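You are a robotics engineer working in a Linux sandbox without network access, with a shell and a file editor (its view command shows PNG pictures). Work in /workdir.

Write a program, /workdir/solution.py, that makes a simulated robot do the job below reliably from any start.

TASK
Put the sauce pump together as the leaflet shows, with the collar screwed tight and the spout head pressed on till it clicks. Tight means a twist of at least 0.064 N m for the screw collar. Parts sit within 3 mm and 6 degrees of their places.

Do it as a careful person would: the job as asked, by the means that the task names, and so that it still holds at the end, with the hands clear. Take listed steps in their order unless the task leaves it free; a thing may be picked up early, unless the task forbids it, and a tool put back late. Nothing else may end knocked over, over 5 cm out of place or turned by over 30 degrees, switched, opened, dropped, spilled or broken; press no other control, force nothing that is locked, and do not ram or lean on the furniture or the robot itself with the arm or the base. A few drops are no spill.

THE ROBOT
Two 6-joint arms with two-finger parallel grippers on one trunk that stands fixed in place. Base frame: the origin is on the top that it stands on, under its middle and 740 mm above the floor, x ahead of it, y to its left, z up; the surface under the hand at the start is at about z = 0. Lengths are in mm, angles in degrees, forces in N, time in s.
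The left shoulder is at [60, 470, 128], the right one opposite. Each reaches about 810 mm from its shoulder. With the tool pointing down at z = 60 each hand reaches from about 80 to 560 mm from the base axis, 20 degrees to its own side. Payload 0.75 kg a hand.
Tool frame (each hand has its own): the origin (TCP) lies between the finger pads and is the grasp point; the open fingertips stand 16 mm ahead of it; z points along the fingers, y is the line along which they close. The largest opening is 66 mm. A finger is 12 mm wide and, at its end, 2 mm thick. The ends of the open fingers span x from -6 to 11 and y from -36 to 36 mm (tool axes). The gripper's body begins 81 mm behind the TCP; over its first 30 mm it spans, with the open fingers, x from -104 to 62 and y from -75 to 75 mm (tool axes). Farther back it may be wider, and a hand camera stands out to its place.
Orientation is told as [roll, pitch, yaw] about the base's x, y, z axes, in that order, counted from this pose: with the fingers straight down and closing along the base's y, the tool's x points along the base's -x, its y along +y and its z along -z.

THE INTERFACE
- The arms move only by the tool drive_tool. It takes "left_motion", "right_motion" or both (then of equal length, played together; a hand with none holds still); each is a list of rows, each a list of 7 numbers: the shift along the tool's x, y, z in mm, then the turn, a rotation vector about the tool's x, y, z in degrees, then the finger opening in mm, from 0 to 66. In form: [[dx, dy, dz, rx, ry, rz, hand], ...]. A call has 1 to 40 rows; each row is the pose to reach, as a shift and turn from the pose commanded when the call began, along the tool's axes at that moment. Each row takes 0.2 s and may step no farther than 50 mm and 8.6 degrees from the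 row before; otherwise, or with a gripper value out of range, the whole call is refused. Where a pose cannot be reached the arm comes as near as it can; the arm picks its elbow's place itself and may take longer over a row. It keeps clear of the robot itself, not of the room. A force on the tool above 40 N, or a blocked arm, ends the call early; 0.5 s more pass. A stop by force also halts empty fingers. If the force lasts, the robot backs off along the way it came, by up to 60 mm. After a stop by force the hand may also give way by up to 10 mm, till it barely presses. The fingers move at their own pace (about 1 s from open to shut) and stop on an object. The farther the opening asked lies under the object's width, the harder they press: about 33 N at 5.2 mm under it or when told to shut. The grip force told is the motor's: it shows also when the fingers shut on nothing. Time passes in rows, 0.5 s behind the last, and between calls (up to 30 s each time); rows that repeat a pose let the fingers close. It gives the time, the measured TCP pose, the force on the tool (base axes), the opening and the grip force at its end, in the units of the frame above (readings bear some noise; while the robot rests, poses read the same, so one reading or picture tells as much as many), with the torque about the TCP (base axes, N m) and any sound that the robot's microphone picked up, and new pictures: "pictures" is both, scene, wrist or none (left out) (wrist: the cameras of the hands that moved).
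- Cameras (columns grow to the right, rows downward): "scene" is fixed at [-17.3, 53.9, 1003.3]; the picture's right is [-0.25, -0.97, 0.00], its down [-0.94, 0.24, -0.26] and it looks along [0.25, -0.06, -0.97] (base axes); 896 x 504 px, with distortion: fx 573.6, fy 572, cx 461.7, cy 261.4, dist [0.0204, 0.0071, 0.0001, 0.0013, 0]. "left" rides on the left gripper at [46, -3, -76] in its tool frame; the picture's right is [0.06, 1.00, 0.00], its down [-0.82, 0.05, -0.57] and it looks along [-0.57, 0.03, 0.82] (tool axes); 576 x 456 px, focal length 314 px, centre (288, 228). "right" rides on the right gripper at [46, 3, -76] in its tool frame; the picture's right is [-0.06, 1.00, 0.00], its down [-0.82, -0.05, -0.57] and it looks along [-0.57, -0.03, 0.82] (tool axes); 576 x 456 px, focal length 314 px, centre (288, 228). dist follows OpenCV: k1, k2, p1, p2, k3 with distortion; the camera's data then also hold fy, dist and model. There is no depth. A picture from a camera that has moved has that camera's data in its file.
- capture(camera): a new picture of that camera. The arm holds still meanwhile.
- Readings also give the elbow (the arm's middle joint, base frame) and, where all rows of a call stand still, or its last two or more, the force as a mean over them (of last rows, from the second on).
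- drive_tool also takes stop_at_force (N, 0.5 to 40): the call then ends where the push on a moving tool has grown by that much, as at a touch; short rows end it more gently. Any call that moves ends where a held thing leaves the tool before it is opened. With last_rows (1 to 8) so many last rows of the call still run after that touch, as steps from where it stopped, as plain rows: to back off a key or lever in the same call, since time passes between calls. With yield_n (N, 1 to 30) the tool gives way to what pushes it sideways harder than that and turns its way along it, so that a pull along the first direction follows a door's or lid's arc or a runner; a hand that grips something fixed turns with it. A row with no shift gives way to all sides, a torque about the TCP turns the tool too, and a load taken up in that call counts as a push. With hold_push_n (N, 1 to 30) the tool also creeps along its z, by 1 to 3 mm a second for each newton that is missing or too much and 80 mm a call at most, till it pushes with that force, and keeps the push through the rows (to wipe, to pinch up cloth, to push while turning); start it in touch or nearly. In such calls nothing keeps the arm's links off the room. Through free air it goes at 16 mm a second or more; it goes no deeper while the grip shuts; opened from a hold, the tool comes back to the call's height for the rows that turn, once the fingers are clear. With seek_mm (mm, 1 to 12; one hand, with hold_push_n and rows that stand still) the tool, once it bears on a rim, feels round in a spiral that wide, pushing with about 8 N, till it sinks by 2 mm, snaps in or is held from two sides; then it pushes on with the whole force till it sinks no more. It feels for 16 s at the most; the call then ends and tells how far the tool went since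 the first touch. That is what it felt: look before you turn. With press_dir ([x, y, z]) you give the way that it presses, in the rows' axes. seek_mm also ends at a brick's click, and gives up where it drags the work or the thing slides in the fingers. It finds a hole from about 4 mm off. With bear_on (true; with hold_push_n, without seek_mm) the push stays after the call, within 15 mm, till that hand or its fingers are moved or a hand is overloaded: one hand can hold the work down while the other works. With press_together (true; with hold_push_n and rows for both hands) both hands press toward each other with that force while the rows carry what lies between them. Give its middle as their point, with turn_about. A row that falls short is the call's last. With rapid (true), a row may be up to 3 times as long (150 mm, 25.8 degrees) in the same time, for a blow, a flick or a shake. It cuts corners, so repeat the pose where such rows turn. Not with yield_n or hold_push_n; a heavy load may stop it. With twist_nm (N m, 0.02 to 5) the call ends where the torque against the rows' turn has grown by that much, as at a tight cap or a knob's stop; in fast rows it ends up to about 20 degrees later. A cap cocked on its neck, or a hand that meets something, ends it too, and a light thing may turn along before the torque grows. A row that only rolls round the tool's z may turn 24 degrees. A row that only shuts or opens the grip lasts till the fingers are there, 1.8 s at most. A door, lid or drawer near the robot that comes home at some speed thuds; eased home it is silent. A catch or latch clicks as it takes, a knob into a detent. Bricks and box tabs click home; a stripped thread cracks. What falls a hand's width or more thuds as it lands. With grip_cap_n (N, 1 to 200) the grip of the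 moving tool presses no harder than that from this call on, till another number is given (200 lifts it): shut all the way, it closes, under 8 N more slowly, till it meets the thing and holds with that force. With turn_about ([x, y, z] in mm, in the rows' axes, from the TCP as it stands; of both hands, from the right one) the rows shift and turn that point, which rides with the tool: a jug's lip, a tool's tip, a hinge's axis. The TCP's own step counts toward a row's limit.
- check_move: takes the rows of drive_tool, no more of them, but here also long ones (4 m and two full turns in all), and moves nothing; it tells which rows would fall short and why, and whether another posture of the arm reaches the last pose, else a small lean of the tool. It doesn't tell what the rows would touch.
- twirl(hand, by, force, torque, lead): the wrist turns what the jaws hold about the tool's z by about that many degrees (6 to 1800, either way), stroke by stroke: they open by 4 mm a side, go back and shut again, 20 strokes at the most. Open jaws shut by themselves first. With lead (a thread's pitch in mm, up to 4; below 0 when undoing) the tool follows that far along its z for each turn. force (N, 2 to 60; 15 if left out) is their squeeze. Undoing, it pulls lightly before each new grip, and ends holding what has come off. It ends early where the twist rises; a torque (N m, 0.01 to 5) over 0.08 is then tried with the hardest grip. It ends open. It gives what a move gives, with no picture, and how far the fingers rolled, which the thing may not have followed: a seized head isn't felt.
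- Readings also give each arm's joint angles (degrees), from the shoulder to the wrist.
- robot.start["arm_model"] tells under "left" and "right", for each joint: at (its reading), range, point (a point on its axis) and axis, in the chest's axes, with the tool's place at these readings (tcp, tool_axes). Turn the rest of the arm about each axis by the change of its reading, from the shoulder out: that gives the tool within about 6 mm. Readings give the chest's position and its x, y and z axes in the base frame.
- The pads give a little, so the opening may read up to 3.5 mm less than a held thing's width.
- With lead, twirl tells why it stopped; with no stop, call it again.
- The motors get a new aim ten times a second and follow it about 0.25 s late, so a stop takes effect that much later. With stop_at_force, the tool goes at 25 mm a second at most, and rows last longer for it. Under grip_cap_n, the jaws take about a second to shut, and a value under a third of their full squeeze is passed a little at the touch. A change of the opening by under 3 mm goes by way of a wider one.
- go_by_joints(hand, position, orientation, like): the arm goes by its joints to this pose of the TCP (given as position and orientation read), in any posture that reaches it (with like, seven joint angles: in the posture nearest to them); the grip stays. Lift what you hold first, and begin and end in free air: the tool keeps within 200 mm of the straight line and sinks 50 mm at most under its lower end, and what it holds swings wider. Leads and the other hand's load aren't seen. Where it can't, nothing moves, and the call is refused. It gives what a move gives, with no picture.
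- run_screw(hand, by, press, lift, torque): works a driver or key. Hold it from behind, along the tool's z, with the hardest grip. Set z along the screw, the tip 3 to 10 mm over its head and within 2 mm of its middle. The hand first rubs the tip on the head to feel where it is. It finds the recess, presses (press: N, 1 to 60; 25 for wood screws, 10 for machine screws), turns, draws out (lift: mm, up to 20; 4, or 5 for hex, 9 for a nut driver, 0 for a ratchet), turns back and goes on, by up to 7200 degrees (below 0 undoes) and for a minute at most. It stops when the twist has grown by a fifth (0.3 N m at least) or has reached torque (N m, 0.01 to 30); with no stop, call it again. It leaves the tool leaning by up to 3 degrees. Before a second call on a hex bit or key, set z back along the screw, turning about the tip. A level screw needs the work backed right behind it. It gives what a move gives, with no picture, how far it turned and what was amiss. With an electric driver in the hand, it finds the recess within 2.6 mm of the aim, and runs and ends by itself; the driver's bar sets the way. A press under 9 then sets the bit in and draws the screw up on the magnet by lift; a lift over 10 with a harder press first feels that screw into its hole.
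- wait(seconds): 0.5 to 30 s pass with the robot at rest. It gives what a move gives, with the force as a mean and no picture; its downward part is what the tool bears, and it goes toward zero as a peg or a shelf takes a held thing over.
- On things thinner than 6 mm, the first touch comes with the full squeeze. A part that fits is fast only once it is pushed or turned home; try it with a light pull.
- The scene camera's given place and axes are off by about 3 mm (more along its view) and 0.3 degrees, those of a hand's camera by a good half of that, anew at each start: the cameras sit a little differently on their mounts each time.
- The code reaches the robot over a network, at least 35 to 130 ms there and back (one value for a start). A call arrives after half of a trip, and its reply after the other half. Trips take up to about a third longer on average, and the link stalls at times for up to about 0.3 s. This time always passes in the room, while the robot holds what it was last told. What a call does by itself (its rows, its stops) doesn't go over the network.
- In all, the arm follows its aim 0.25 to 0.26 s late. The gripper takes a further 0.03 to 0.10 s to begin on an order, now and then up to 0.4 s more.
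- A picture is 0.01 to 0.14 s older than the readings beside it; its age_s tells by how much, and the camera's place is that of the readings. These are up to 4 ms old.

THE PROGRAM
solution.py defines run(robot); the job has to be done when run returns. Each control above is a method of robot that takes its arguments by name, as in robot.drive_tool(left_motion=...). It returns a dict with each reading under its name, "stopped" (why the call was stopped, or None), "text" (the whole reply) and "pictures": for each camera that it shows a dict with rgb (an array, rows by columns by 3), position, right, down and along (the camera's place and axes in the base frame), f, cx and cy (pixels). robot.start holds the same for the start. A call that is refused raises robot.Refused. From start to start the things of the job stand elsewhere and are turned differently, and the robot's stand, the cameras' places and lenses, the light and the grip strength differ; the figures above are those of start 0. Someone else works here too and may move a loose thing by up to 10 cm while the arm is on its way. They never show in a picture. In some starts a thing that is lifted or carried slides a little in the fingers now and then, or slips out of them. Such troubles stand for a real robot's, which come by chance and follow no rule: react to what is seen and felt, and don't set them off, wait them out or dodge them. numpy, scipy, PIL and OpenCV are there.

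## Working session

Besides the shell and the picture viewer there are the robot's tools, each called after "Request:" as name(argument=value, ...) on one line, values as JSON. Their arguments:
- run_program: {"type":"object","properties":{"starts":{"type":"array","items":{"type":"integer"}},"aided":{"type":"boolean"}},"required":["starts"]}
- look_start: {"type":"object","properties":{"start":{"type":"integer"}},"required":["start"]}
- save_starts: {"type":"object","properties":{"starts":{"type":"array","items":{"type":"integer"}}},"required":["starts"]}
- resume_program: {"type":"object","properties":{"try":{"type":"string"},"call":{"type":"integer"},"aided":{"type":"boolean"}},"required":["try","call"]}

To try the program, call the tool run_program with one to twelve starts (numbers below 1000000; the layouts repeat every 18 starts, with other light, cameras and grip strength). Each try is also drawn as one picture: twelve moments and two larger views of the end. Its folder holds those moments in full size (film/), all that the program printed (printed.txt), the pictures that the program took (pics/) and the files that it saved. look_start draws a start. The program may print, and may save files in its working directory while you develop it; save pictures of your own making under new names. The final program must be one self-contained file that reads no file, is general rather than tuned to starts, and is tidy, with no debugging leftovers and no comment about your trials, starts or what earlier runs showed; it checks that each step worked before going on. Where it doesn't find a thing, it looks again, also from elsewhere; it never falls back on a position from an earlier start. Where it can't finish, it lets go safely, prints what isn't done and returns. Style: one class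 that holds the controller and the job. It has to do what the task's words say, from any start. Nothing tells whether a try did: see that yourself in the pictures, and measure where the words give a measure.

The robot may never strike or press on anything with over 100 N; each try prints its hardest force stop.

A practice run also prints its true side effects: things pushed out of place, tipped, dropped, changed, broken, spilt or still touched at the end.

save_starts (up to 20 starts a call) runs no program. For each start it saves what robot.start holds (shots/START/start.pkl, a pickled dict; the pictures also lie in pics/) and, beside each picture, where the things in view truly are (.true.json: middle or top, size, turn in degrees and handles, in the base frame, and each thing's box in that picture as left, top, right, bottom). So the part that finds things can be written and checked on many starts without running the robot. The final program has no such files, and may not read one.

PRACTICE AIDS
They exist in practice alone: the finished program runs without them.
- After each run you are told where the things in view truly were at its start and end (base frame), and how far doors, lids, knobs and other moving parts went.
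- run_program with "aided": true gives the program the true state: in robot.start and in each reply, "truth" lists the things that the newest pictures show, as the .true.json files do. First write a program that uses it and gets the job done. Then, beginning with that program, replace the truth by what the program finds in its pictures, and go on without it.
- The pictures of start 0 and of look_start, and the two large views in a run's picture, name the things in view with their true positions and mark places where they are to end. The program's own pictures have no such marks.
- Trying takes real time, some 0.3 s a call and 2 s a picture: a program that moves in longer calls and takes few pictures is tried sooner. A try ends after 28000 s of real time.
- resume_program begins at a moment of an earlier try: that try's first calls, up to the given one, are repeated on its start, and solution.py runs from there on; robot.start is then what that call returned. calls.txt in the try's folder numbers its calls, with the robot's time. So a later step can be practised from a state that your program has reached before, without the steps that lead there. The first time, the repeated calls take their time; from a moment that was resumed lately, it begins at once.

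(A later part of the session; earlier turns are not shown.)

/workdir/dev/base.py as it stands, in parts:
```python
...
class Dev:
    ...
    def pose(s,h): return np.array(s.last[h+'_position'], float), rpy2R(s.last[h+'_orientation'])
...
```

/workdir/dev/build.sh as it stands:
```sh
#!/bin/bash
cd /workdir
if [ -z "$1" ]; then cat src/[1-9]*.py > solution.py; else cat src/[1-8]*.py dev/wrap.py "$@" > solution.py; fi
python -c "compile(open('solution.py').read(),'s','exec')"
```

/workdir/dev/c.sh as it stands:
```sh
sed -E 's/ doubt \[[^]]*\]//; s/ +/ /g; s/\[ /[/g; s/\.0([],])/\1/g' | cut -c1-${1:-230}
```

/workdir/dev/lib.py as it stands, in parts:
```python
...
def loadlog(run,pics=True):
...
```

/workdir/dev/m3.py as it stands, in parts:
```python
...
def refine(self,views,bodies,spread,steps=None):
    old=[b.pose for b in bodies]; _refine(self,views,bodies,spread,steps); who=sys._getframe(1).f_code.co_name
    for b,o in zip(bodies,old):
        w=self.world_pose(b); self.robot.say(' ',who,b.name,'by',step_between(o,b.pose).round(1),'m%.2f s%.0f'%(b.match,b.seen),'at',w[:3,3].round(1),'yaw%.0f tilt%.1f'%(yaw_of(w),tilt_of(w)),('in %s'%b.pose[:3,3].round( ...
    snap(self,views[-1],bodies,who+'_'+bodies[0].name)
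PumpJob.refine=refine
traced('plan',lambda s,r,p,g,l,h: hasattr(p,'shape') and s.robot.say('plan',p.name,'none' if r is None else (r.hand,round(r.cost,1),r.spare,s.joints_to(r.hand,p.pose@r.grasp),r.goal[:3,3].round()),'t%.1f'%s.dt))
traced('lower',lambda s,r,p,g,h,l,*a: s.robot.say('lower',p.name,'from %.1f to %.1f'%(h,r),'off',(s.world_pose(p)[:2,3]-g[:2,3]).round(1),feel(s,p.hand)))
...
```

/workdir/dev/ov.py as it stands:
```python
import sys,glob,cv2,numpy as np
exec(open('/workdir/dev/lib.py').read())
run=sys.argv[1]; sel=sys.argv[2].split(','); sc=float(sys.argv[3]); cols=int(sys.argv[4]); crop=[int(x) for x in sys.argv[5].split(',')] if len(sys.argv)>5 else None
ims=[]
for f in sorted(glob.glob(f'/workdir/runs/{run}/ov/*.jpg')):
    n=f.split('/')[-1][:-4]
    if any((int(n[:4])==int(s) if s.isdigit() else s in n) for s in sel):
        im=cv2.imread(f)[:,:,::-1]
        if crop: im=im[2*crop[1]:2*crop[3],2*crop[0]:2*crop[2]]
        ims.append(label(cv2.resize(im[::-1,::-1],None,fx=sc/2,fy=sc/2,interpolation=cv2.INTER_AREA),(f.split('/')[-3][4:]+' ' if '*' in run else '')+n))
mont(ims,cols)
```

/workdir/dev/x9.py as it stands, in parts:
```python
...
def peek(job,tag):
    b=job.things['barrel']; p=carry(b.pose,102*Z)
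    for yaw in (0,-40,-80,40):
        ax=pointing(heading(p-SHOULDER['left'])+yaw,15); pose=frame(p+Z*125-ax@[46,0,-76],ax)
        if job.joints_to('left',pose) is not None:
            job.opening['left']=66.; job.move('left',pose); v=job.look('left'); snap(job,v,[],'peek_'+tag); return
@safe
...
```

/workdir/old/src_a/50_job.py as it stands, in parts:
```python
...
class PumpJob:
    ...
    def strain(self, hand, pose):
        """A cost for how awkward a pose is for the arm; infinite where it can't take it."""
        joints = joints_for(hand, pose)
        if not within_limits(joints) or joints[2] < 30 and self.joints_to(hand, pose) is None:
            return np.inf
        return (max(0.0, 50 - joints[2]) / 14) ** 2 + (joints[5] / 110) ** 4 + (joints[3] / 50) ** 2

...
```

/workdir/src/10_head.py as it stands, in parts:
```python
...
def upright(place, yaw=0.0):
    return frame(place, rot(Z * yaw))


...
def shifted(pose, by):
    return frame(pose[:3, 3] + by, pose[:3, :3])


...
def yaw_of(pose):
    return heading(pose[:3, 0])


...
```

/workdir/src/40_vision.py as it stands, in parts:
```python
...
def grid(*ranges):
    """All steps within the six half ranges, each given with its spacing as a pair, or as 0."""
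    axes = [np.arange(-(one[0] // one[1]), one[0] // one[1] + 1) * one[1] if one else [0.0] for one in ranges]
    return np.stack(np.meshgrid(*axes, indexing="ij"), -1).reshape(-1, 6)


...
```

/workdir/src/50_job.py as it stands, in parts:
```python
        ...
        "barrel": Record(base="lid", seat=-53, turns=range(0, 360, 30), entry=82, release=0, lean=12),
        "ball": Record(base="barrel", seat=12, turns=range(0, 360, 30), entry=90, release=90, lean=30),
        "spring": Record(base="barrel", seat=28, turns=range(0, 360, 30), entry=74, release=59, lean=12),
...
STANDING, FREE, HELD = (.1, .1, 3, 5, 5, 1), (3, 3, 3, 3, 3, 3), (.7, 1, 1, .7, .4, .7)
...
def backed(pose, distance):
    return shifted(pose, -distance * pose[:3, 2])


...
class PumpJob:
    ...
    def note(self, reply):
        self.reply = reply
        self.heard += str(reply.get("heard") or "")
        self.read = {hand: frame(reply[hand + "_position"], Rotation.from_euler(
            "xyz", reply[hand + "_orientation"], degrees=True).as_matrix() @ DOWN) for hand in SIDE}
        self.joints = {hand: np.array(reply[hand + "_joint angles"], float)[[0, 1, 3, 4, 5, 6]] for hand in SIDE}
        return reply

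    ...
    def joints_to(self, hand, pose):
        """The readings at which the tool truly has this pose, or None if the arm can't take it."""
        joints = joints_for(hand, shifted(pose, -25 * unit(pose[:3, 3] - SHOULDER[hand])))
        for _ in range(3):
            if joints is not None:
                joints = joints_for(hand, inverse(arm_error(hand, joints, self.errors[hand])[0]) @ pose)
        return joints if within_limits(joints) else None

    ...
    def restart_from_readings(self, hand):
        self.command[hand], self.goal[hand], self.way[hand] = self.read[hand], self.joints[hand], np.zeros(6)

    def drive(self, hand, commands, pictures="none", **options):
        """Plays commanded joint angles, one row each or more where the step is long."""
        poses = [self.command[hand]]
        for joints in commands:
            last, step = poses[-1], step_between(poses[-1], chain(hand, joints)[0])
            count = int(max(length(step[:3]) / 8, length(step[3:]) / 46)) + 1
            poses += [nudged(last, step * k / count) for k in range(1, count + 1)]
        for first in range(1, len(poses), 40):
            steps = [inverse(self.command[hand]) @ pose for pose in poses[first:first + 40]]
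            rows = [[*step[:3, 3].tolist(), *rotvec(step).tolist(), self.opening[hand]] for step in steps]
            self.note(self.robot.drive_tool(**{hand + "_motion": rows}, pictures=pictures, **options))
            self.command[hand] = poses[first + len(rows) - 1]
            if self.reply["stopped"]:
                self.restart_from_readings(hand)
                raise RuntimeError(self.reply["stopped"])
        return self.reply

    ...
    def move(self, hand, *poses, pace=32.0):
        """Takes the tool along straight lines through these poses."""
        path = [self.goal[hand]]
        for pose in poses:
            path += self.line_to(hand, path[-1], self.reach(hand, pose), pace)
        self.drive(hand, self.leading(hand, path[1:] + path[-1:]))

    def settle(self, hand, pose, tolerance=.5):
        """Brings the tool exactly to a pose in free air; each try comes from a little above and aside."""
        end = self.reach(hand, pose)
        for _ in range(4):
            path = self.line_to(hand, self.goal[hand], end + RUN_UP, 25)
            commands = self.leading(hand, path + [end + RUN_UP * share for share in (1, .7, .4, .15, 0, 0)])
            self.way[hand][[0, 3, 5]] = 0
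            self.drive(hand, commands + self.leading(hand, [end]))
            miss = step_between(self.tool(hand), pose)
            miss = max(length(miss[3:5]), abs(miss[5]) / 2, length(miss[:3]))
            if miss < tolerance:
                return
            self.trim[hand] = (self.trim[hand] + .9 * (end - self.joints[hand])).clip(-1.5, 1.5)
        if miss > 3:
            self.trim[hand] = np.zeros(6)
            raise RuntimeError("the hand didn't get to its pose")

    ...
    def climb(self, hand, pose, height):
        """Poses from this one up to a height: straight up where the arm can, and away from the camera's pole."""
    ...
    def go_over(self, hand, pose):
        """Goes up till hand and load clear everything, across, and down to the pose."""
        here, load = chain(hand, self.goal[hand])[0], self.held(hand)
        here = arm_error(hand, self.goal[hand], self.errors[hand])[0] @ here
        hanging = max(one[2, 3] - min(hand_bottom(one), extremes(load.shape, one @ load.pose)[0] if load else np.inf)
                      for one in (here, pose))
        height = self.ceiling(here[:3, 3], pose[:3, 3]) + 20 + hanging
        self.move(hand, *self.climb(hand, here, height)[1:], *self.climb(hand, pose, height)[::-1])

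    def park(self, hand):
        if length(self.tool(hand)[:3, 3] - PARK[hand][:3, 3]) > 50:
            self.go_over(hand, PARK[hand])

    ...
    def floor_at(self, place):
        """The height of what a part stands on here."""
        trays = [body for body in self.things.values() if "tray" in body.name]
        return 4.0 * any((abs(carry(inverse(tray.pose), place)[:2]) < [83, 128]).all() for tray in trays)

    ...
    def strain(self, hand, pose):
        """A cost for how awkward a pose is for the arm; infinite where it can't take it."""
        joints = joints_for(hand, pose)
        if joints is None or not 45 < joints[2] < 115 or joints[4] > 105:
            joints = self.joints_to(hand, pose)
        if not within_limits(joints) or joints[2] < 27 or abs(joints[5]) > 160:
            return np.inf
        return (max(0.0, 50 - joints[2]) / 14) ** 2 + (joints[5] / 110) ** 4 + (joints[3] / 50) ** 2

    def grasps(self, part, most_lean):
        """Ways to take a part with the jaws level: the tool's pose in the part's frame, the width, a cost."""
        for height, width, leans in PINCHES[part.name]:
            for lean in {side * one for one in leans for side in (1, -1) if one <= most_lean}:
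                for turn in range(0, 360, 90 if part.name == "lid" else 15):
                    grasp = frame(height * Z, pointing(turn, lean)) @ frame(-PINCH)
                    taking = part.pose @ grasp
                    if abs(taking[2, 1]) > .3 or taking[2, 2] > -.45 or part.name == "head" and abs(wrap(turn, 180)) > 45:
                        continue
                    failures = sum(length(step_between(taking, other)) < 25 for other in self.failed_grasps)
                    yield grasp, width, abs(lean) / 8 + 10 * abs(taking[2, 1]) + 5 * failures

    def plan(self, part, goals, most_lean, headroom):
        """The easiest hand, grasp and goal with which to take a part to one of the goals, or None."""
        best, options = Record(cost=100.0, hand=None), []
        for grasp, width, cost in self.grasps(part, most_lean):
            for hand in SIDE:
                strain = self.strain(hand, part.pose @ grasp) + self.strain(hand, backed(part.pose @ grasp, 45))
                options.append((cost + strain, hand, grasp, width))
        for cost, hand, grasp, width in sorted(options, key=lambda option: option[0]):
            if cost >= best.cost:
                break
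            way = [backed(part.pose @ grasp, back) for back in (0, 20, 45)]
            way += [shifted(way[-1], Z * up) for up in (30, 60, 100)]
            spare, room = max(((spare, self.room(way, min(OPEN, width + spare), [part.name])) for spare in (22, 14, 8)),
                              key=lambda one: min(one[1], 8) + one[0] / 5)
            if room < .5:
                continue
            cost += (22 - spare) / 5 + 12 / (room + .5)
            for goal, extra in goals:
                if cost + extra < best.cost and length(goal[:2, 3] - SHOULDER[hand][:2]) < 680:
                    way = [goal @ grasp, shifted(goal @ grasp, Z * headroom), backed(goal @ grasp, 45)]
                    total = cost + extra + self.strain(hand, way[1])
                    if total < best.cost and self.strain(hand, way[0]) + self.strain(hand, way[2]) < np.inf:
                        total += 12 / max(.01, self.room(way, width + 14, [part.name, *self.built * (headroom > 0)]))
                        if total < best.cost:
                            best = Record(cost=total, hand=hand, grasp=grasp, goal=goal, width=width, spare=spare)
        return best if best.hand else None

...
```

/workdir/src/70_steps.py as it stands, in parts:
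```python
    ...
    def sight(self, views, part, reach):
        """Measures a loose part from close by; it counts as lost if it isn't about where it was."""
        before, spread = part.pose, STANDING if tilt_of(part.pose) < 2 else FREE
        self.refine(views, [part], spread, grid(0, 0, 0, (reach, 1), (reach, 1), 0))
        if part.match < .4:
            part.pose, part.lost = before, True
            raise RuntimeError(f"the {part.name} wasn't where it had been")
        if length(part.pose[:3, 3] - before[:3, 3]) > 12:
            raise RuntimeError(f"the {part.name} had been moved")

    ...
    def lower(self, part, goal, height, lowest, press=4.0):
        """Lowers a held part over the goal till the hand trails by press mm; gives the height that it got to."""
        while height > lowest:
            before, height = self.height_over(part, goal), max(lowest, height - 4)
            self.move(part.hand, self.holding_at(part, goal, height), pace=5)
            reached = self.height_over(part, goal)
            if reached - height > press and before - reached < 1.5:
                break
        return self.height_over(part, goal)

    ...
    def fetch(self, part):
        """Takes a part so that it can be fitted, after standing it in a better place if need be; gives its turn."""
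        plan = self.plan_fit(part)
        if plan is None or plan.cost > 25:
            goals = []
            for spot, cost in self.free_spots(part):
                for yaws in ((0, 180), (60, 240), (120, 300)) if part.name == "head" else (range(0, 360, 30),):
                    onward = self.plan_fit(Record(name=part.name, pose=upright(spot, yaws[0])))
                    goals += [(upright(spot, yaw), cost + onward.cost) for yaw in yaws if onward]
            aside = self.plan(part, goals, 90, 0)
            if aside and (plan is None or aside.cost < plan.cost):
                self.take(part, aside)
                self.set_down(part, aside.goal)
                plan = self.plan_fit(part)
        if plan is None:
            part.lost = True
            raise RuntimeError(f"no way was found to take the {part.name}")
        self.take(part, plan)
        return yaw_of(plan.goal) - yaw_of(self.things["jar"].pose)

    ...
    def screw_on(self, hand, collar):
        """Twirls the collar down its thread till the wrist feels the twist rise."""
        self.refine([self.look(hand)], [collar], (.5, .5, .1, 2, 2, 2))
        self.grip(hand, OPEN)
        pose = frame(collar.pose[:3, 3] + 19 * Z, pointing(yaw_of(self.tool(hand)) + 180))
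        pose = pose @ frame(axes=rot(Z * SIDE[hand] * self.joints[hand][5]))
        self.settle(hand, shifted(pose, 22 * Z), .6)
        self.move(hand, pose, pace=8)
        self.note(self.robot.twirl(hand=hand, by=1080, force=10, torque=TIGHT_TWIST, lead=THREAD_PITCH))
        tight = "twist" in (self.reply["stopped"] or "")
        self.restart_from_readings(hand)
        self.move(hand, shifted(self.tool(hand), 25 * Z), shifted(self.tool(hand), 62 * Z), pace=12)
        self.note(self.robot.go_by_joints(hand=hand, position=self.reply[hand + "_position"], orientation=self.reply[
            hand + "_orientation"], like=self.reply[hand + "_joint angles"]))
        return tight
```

```bash
cd /workdir; cat runs/019_start2/dev.txt | bash dev/c.sh 175 | grep -v "check_hold\|CHECKP" | cut -c1-170 | tail -52; echo; cat runs/019_start5/dev.txt | bash dev/c.sh 175 | grep "SETB\|plan\|turn_in\|>>"
```

```text
62 plan barrel ('right', np.float64(1.1), 22, array([59.97, -0.7 , 114.56, -1.79, 66.8 , -16.4 ]), array([130., -40., 0.])) t1.0
65 sight barrel by [0. -0. -0. -1.8 -0.2 0.4] m0.65 s120 at [223.2 -194.2 4.4] yaw-130 tilt0.1 barrel:[225, -194, 55] z[4, 106] yaw-130.0 tilt0
68 sight barrel by [0.1 -0.1 0. 0.2 0.1 -0. ] m0.65 s238 at [223.3 -194. 4.4] yaw-130 tilt0.2 barrel:[225, -194, 55] z[4, 106] yaw-130.0 tilt0
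71 sight barrel by [0.1 -0.1 -0. 0. 0.3 -0.2] m0.58 s117 at [223.4 -193.8 4.2] yaw-130 tilt0.2 barrel:[225, -194, 55] z[4, 106] yaw-130.0 tilt0
82 lower barrel from 14.0 to -0.2 off [2.5 2.8] F[0.2 2.2 15.4] gap31.5
86 sight barrel by [0. -0. -0. -2.3 -3.6 0.4] m0.60 s120 at [130.3 -40.9 0.4] yaw-180 tilt0.0 barrel:[132, -41, 51] z[0, 102] yaw-179.0 tilt0
86 plan barrel ('left', np.float64(0.4), 22, array([82.52, 35.29, 61.83, -1.09, 82.24, 36.17]), array([297., 61., 24.])) t0.1
89 sight barrel by [-0. -0. -0. 0.7 0.5 2.1] m0.57 s122 at [131. -40.5 2.5] yaw-180 tilt0.1 barrel:[132, -41, 51] z[0, 102] yaw-179.0 tilt0
92 sight barrel by [-0. -0. -0. -0.2 0. 0.5] m0.54 s241 at [130.9 -40.5 3. ] yaw-180 tilt0.1 barrel:[132, -41, 51] z[0, 102] yaw-179.0 tilt0
97 sight barrel by [-0. -0. -0. -0.4 -0.4 0.1] m0.49 s111 at [130.5 -40.8 3.1] yaw-180 tilt0.1 barrel:[132, -41, 51] z[0, 102] yaw-179.0 tilt0
104 sight_pump lid by [-0. 0.1 0.1 -0.1 0.5 -0.1] m0.70 s94 at [296.8 61.1 77.4] yaw-0 tilt0.3 lid:[298, 61, 92] z[77, 106] yaw0.0 tilt0
107 sight_pump lid by [-0.1 -0. -0. 0.1 0.1 -0.1] m0.70 s239 at [296.9 61.2 77.2] yaw-0 tilt0.2 lid:[298, 61, 92] z[77, 106] yaw0.0 tilt0
135 lower barrel from 92.0 to 2.4 off [0.9 -1.5] F[1. -2.6 13.4] gap30.8
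139 run barrel by [0.4 0.4 -0. -0.4 0.6 -0.5] m0.57 s115 at [297.6 60.2 26.2] yaw-180 tilt0.1 barrel:[299, 60, 75] z[24, 126] yaw-179.0 tilt0
139 seated barrel [0.6 -1. 1.9]
141 DONE barrel:[299, 60, 75] z[24, 126] yaw-179.0 tilt0 
141 plan ball ('right', np.float64(2.4), 22, array([26.14, 6.58, 127.54, -0.14, 31.68, -0.56]), array([298., 60., 128.])) t0.6
144 sight ball by [-0. 0. -0.2 0.3 0.7 -0.9] m0.45 s35 at [379.3 -314.3 -0.9] yaw74 tilt0.0 ball:[379, -315, 8] z[0, 16] yaw74.0 tilt0
146 sight ball by [-0. 0. -0.6 0.4 0.5 -0.6] m0.45 s69 at [379.7 -313.8 -1.5] yaw73 tilt0.0 ball:[379, -315, 8] z[0, 16] yaw74.0 tilt0
151 sight ball by [-0. 0. 0.9 1.4 0.3 -0.8] m0.38 s35 at [381.1 -313.5 -2.3] yaw74 tilt0.0 ball:[379, -315, 8] z[0, 16] yaw74.0 tilt0
151 SETBACK ball the ball wasn't where it had been ball:[379, -315, 8] z[0, 16] yaw74.0 tilt0
157 >> capture taken
157 refound ball:[379, -315, 8] z[0, 16] yaw74.0 tilt0
157 plan ball ('right', np.float64(2.6), 22, array([21.49, 8.06, 125.43, 14.26, 36.6 , -47.05]), array([298., 60., 128.])) t0.7
159 sight ball by [-0. 0. -0. -0.2 2.2 -0.9] m0.47 s35 at [378.8 -312.8 -0.9] yaw-0 tilt0.0 ball:[379, -315, 8] z[0, 16] yaw74.0 tilt0
163 sight ball by [-0. 0. 1.5 0.3 0.4 -0.9] m0.49 s69 at [379.1 -312.4 -1.8] yaw1 tilt0.0 ball:[379, -315, 8] z[0, 16] yaw74.0 tilt0
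166 sight ball by [0. -0. 2.5 0.7 0.9 -1.4] m0.47 s35 at [379.9 -311.5 -3.2] yaw4 tilt0.0 ball:[379, -315, 8] z[0, 16] yaw74.0 tilt0
175 sight_pump lid by [-0.2 -0.3 -0. -0.1 -0.2 -0.6] m0.61 s114 at [296.8 61. 76.6] yaw-0 tilt0.1 lid:[298, 61, 92] z[77, 106] yaw0.0 tilt0
175 sight_pump barrel by [0.3 -0.2 0. -0.1 0. -0.2] m0.58 s94 at [297.6 59.8 25.3] yaw-180 tilt0.3 barrel:[299, 60, 75] z[24, 126] yaw-179.0 tilt0
178 sight_pump lid by [-0.1 -0.1 -0. 0.1 0.1 -0. ] m0.62 s267 at [296.9 61. 76.6] yaw-0 tilt0.2 lid:[298, 61, 92] z[77, 106] yaw0.0 tilt0
178 sight_pump barrel by [0.3 -0. 0. 0.1 0.3 -0.1] m0.59 s188 at [297.9 60.2 25.2] yaw-180 tilt0.5 barrel:[299, 60, 75] z[24, 126] yaw-179.0 tilt0
183 lower ball from 100.0 to 100.7 off [0.1 0.8] F[-0.3 0.6 0.7] gap14.1
193 lower ball from 107.6 to 91.0 off [-0.4 -0. ] F[6. 12.9 2.2] gap14.1
199 DONE ball:[299, 60, 36] z[26, 47] yaw2.0 tilt94 
199 plan spring ('right', np.float64(3.2), 22, array([32.23, 18.08, 105.31, -1.74, 45.31, 3.81]), array([297., 60., 112.])) t0.5
202 sight spring by [-0. 0. -0. -1. 0.7 0.4] m0.33 s75 at [430. -241.3 0.4] yaw-178 tilt0.0 spring:[431, -242, 18] z[0, 36] yaw-178.0 tilt0
202 SETBACK spring the spring wasn't where it had been spring:[431, -242, 18] z[0, 36] yaw-178.0 tilt0
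211 >> capture taken
211 refound spring:[431, -242, 18] z[0, 36] yaw-178.0 tilt0
211 plan spring ('right', np.float64(3.3), 22, array([35.08, 18.98, 103.89, -10.57, 47.99, 42.09]), array([297., 60., 112.])) t0.6
214 sight spring by [-0. 0. 0. -0.6 0.6 -0.3] m0.39 s75 at [430.4 -241.4 -0.3] yaw-178 tilt0.0 spring:[431, -242, 18] z[0, 36] yaw-178.0 tilt0
214 SETBACK spring the spring wasn't where it had been spring:[431, -242, 18] z[0, 36] yaw-178.0 tilt0
223 >> capture taken
223 refound spring:[431, -242, 18] z[0, 36] yaw-178.0 tilt0
223 plan spring ('right', np.float64(3.3), 22, array([29.4 , 19.02, 103.82, 7.03, 48.11, -34.41]), array([297., 60., 112.])) t0.5
226 sight spring by [-0. 0. -0. -1.2 1. 0.4] m0.30 s75 at [429.8 -241. 0.4] yaw-178 tilt0.0 spring:[431, -242, 18] z[0, 36] yaw-178.0 tilt0
226 SETBACK spring the spring wasn't where it had been spring:[431, -242, 18] z[0, 36] yaw-178.0 tilt0
235 >> capture taken
235 refound spring:[431, -242, 18] z[0, 36] yaw-178.0 tilt0
235 plan spring ('right', np.float64(3.7), 22, array([36.99, 21.43, 99.94, -15.21, 54.81, 76.06]), array([297., 60., 112.])) t0.4
238 sight spring by [0. -0. 0. -0.2 -0.3 -1.1] m0.36 s75 at [430.8 -242.3 -1.1] yaw-178 tilt0.0 spring:[431, -242, 18] z[0, 36] yaw-178.0 tilt0
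238 SETBACK spring the spring wasn't where it had been spring:[431, -242, 18] z[0, 36] yaw-178.0 tilt0

3 >> capture taken
28 plan lid ('left', np.float64(0.4), 22, array([37.46, -4.94, 136.49, -3.06, 46.87, -47.28]), array([289., 97., 77.])) t0.0
60 plan barrel none t0.3
60 plan barrel ('right', np.float64(2.1), 22, array([42.22, 39.73, 53.77, -2.21, 86.71, -4.57]), array([130., -10., 0.])) t0.4
88 plan barrel ('left', np.float64(0.5), 22, array([83.11, 28.73, 73.31, -2.87, 76.64, 41.69]), array([289., 95., 25.])) t0.2
141 plan ball ('left', np.float64(6.2), 22, array([86.54, 63.21, 31.46, -2. , 54.05, 2.9 ]), array([288., 96., 129.])) t1.4
150 SETBACK ball a pose was out of reach ball:[114, -221, 8] z[0, 16] yaw-177.0 tilt0
150 plan ball ('right', np.float64(6.3), 22, array([80.39, 17.35, 116.89, -4.56, 75.82, -0.63]), array([288., 96., 129.])) t1.4
183 plan spring none t0.6
183 plan spring ('right', np.float64(2.3), 22, array([45.24, 30.34, 83. , -2.19, 66.89, 21.35]), array([130., -10., 0.])) t0.8
207 SETBACK spring the spring wasn't where it had been spring:[132, -10, 18] z[0, 36] yaw139.0 tilt0
216 >> capture taken
216 plan spring ('left', np.float64(0.7), 22, array([83.16, 32.94, 79.94, -2.85, 65.78, -44.12]), array([288., 96., 113.])) t0.2
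222 SETBACK spring the hand didn't get to its pose spring:[132, -10, 18] z[0, 36] yaw139.0 tilt0
222 plan spring ('left', np.float64(0.9), 22, array([82.91, 33.44, 79.23, -2.85, 66. , 45.64]), array([288., 96., 113.])) t0.2
224 SETBACK spring the spring wasn't where it had been spring:[132, -10, 18] z[0, 36] yaw139.0 tilt0
233 >> capture taken
233 plan spring ('left', np.float64(0.9), 22, array([82.76, 33.16, 79.56, -2.85, 65.95, 15.48]), array([288., 96., 113.])) t0.2
239 SETBACK spring the hand didn't get to its pose spring:[132, -10, 18] z[0, 36] yaw139.0 tilt0
```

```bash
cd /workdir; cat > dev/calls.py <<'E'
import sys
exec(open('/workdir/dev/lib.py').read())
L=loadlog(sys.argv[1],False); a,b=int(sys.argv[2]),int(sys.argv[3])
for e in L[a:b+1]:
    h='left' if 'left_motion' in e['kw'] or e['kw'].get('hand')=='left' else 'right'
    m=e['kw'].get(h+'_motion')
    print(e['n'],h[0],len(m) if m else e['call'],np.array(m[-1]).round(1) if m else '',e[h+'_position'],np.array(e[h+'_joint angles'])[[0,1,3,4,5,6]],e[h+'_ft_force'],e[h+'_finger_gap'],e.get('heard') or '',e.get('stopped') or '')
E
python dev/calls.py 019_start2 178 196 | bash dev/c.sh; python dev/calls.py 019_start5 216 223| bash dev/c.sh; python - <<'E'
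exec(open('/workdir/dev/lib.py').read())
L=loadlog('019_start5',False); print(L[221]['text'])
E
python dev/ov.py '019_*' sight_spring,peek 0.62 4
```

```text
178 r 1 [0. 0. 0. 0. 0. 0. 0.] [297.7, 63.2, 158.7] [67.4 38.6 46.3 -4.1 80.3 14. ] [2, 3.2, 2] 14.1 
179 r 8 [-0.1 -0. 0.1 0. -0. 0. 0. ] [296.4, 63.4, 156.7] [67.5 38.7 46.5 -4.2 80.3 14.2] [-5.3, -11.8, -3.8] 14.1 
180 r 8 [-0.4 -1.8 0.5 0.2 -0.1 0.1 0. ] [300.3, 62.4, 158.3] [67.2 38.7 46.4 -4.4 80.1 14.3] [1.9, 3.2, 3.7] 14.1 
181 r 8 [1.4 1.3 0.7 0. 0.2 -0.3 0. ] [296.8, 63, 157.1] [67.5 38.3 47.3 -4.3 79.6 14.2] [0.7, -1.3, 1.2] 14.1 
182 r 8 [-0.5 -1.5 0.3 0.2 0.2 0.1 0. ] [298.3, 62.5, 157.7] [67.3 38.6 46.6 -4.4 80.1 14. ] [-0.9, -2.4, 0.5] 14.1 
183 r 2 [-1.1 -0.1 -6. -0.2 -1. 0.1 0. ] [298.4, 63, 157.5] [67.4 38.6 46.7 -4.4 79.9 14. ] [-0.3, 0.6, 0.7] 14.1 
184 r 1 [0. 0. 0. 0. 0. 0. 0.] [298.3, 63, 157.4] [67.4 38.6 46.7 -4.4 79.9 14. ] [-0.3, 0.9, 0.9] 14.1 
185 r 4 [-3.1 0.2 -5.9 0.2 0.6 -0.2 0. ] [299, 63.3, 166.7] [67.4 39.3 43.6 -4.4 82.4 14. ] [-5, -12.7, -4.1] 14.1 
186 r 8 [1.2 -1.4 4.9 0.1 0.4 0.1 0. ] [301, 62.9, 166.6] [67.2 39.4 43.4 -4.6 82.6 13.6] [1.5, 1.1, 3.1] 14.1 
187 r 8 [1.5 0.7 2.1 -0.2 0.1 0.3 0. ] [299.5, 62.1, 161.5] [67.2 38.9 45.2 -4.3 81.3 14.2] [1.1, 3, 2.1] 14.1 
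188 r 8 [-0.7 -0.1 -1.8 0.1 0. -0.2 0. ] [299.9, 61.9, 164.8] [67.1 39.1 44.3 -4.2 82.1 13.7] [-2.2, -5.2, -0.6] 14.1 
189 r 2 [-1.6 -0.2 -9.1 -0.3 -1.3 0.2 0. ] [299, 61, 157.7] [67.2 38.9 45.9 -4.2 81.1 13.9] [5.3, 12.9, 1.1] 14.1 
190 r 2 [1.1 0. 3.9 -0. -0. 0. 0. ] [299.4, 61.2, 154.4] [67.2 38.9 46.6 -4.2 80.4 14. ] [6.7, 14.9, 2.3] 14.1 
191 r 2 [1.1 0. 3.9 -0. -0. -0. 0. ] [299.2, 61.6, 150.9] [67.2 38.9 47.3 -4.2 79.7 14. ] [5.1, 14, 2.8] 14.1 
192 r 2 [1.1 0. 3.9 -0. -0. -0. 0. ] [299.5, 62.2, 148.3] [67.2 38.8 47.9 -4.2 78.9 14. ] [5.8, 13.7, 2.4] 14.1 
193 r 2 [0.4 0. 1.5 -0. -0. -0. 0. ] [299.5, 62.3, 147.8] [67.2 38.8 48.1 -4.2 78.7 14. ] [6, 12.9, 2.2] 14.1 
194 r 1 [-0.1 0.5 -1. -0.1 0.2 -0. 0. ] [299.5, 62.2, 147.9] [67.2 38.8 48.1 -4.2 78.7 14.1] [5.7, 12.6, 1.9] 14.1 
195 r 1 [0. 0. 0. 0. 0. 0. 26.] [298.7, 62, 147.9] [67.2 38.8 48.1 -4.1 78.9 14.1] [0.7, 1.3, -2.7] 26.2 
196 r 7 [-1.7 0.2 -44.8 0.2 -0.5 -0. 26. ] [290.7, 54.9, 184.2] [67.8 37.3 43.7 -4.5 85.2 14.2] [0.5, 1.9, -3.7] 26.2 
time_s: 421.6
left_position: [126.2, -7.9, 63.7]
left_orientation: [3.8, 0.2, -124.1]
left_ft_force: [0.7, -1.4, 2.4]
left_moment: [0.1, 0.0, 0.02]
left_finger_gap: 46.5
left_grip_force: 0.0
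left_joint angles: [83.4, 27.7, 0.0, 82.3, -3.3, 67.6, -39.6]
left_elbow: [82.1, 279.0, 365.9]
right_position: [301.5, -443.6, 260.3]
right_orientation: [-1.6, 0.2, -2.5]
right_ft_force: [-1.9, -1.3, -1.1]
right_moment: [0.01, -0.07, 0.0]
right_finger_gap: 66.0
right_grip_force: 0.0
right_joint angles: [7.5, -21.3, 0.0, 105.4, -1.5, 96.5, 9.7]
right_elbow: [7.1, -477.1, 429.1]
left joints allow a turn about the tool's z of: [130.0, -210.0]
chest position: [0.1, 0.0, 128.0]
chest axes: [[1.0, 0.0, 0.0], [0.0, 1.0, 0.0], [0.0, 0.0, 1.0]]Traceback (most recent call last):
  File "/workdir/dev/calls.py", line 7, in <module>
    print(e['n'],h[0],len(m) if m else e['call'],np.array(m[-1]).round(1) if m else '',e[h+'_position'],np.array(e[h+'_joint angles'])[[0,1,3,4,5,6]],e[h+'_ft_force'],e[h+'_finger_gap'],e.get('heard') or '',e.get('stopped') or '')
                                                                                       ~^^^^^^^^^^^^^^^
KeyError: 'right_position'
```

View /workdir/view/a.png

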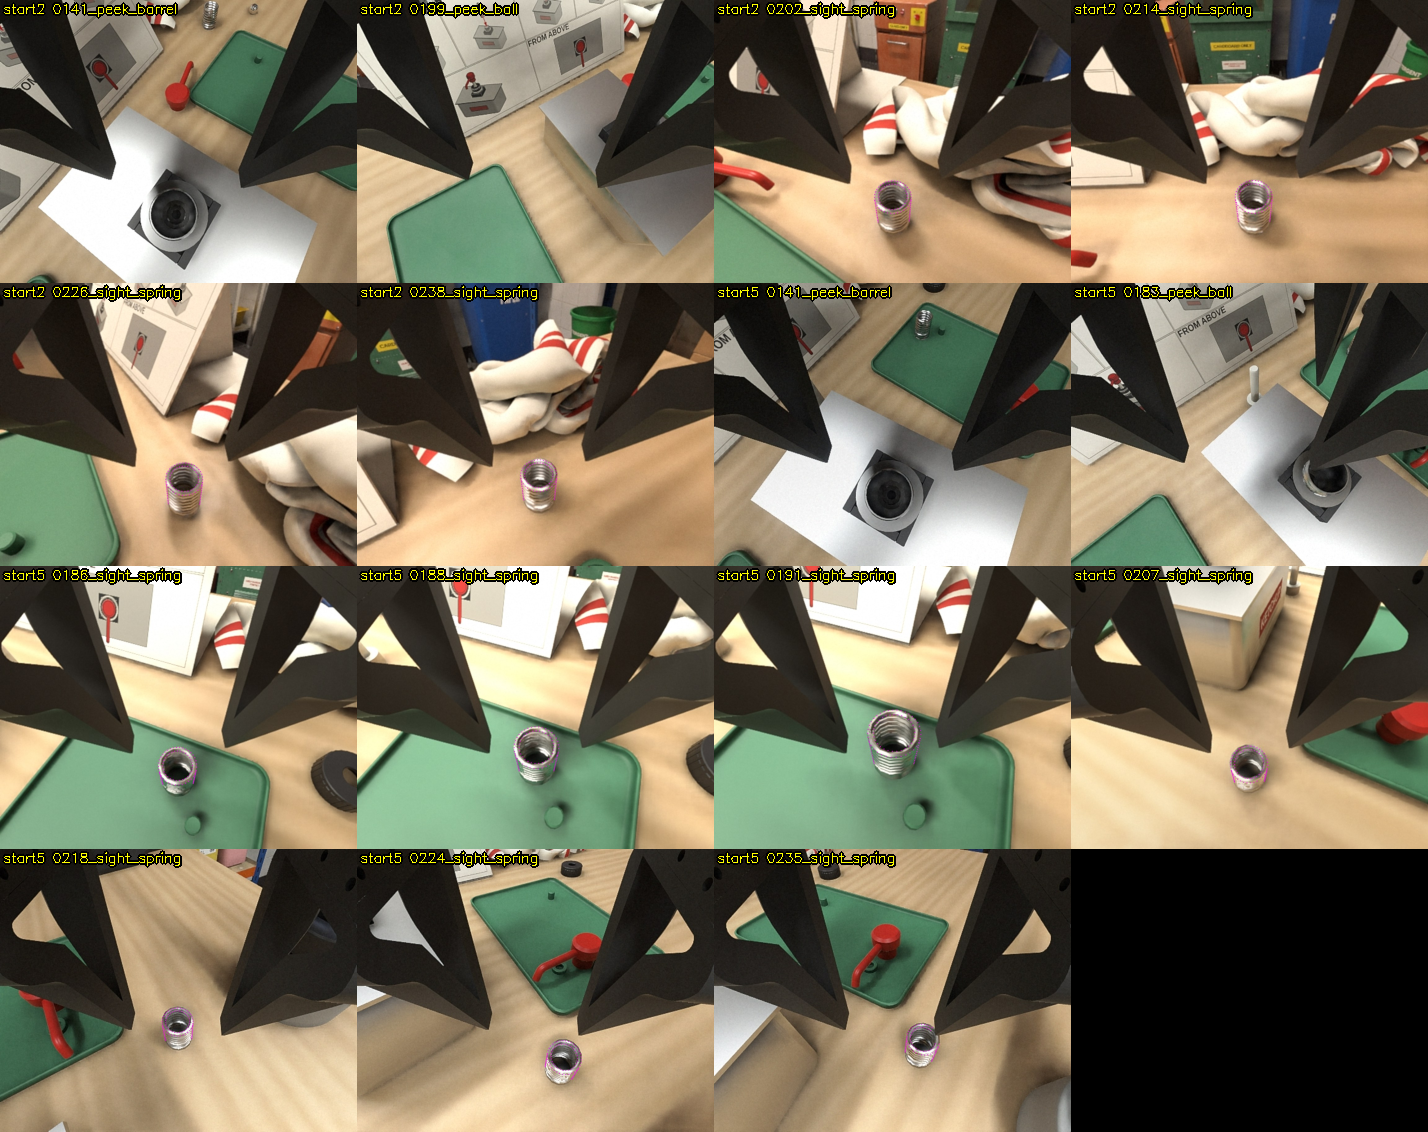

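```bash
cd /workdir; cat > dev/rep.py <<'E'
def rep(path,*pairs):
    s=open('/workdir/'+path).read()
    for a,b in zip(pairs[::2],pairs[1::2]):
        assert s.count(a)==1,(path,s.count(a),a)
        s=s.replace(a,b)
    open('/workdir/'+path,'w').write(s)
E
python - <<'E'
exec(open('dev/rep.py').read())
rep('src/50_job.py',
'seat=12, turns=range(0, 360, 30), entry=90, release=90','seat=4, turns=range(0, 360, 30), entry=98, release=100',
'''        for _ in range(4):
            path = self.line_to''','''        for gain in (.9, .6, .6, .6, .6):
            path = self.line_to''',
'self.trim[hand] + .9 * (end','self.trim[hand] + gain * (end',
'''        if miss > 3:
            self.trim[hand] = np.zeros(6)
''','''        if miss > 4:
            self.reset_aim(hand)
''',
'''    def drive(self, hand''','''    def reset_aim(self, hand):
        """Makes the pose that the arm is told known again; the hand has to be in free air."""
        position, orientation, joints = (self.reply[f"{hand}_{key}"] for key in ("position", "orientation", "joint angles"))
        self.restart_from_readings(hand)
        self.trim[hand] = np.zeros(6)
        self.note(self.robot.go_by_joints(hand=hand, position=np.add(position, 8 * Z).tolist(), orientation=orientation,
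                                          like=joints))
        self.command[hand] = shifted(self.command[hand], 8 * Z)

    def drive(self, hand''',
'''*self.climb(hand, pose, height)[::-1])
''','''*self.climb(hand, pose, height)[::-1])
        if abs(self.joints[hand] - self.goal[hand]).max() > 3:
            self.reset_aim(hand)
            raise RuntimeError("the arm fell short")
''',
'joints[2] < 27','joints[2] < 30',
'''                strain = self.strain(hand, part.pose @ grasp) + self.strain(hand, backed(part.pose @ grasp, 45))
''','''                taking = part.pose @ grasp
                strain = sum(self.strain(hand, one) for one in (taking, backed(taking, 45), shifted(taking, 30 * Z))) / 2
''')
rep('src/70_steps.py',
'''        self.note(self.robot.go_by_joints(hand=hand, position=self.reply[hand + "_position"], orientation=self.reply[
            hand + "_orientation"], like=self.reply[hand + "_joint angles"]))
''','''        self.reset_aim(hand)
''',
'''            if reached - height > press and before - reached < 1.5:
''','''            pushed = self.reply[part.hand + "_ft_force"][2] > 8
            if reached - height > press + 5 * (not pushed) and before - reached < 1.5:
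''',
'part.match < .4','part.match < .2',
'plan.cost > 25','plan.cost > 6','aside.cost < plan.cost','aside.cost + 3 < plan.cost',
'''        self.refine(views, [part], spread, grid(0, 0, 0, (reach, 1), (reach, 1), 0))
''','''        floor = self.floor_at(before[:3, 3])
        if spread is STANDING and abs(before[2, 3] - floor) < 4:
            part.pose = upright([*before[:2, 3], floor], yaw_of(before))
        self.refine(views, [part], spread, grid(0, 0, 0, (reach, 1), (reach, 1), 0))
''')
rep('dev/x9.py',"job.opening['left']=66.;","job.park('right'); job.opening['left']=66.;","job.move('left',pose); v=","job.go_over('left',pose); v=")
rep('dev/m3.py',"(r.hand,round(r.cost,1),r.spare,s.joints_to(r.hand,p.pose@r.grasp),r.goal[:3,3].round())","f'{r.hand} {r.cost:.1f} {r.spare} {s.joints_to(r.hand,p.pose@r.grasp).round()} {r.goal[:3,3].round()}'")
rep('dev/calls.py',"for e in L[a:b+1]:\n","for e in L[a:b+1]:\n    if e['call']=='capture': continue\n")
E
dev/build.sh dev/m3.py dev/x9.py
```

```text
(no output)
```

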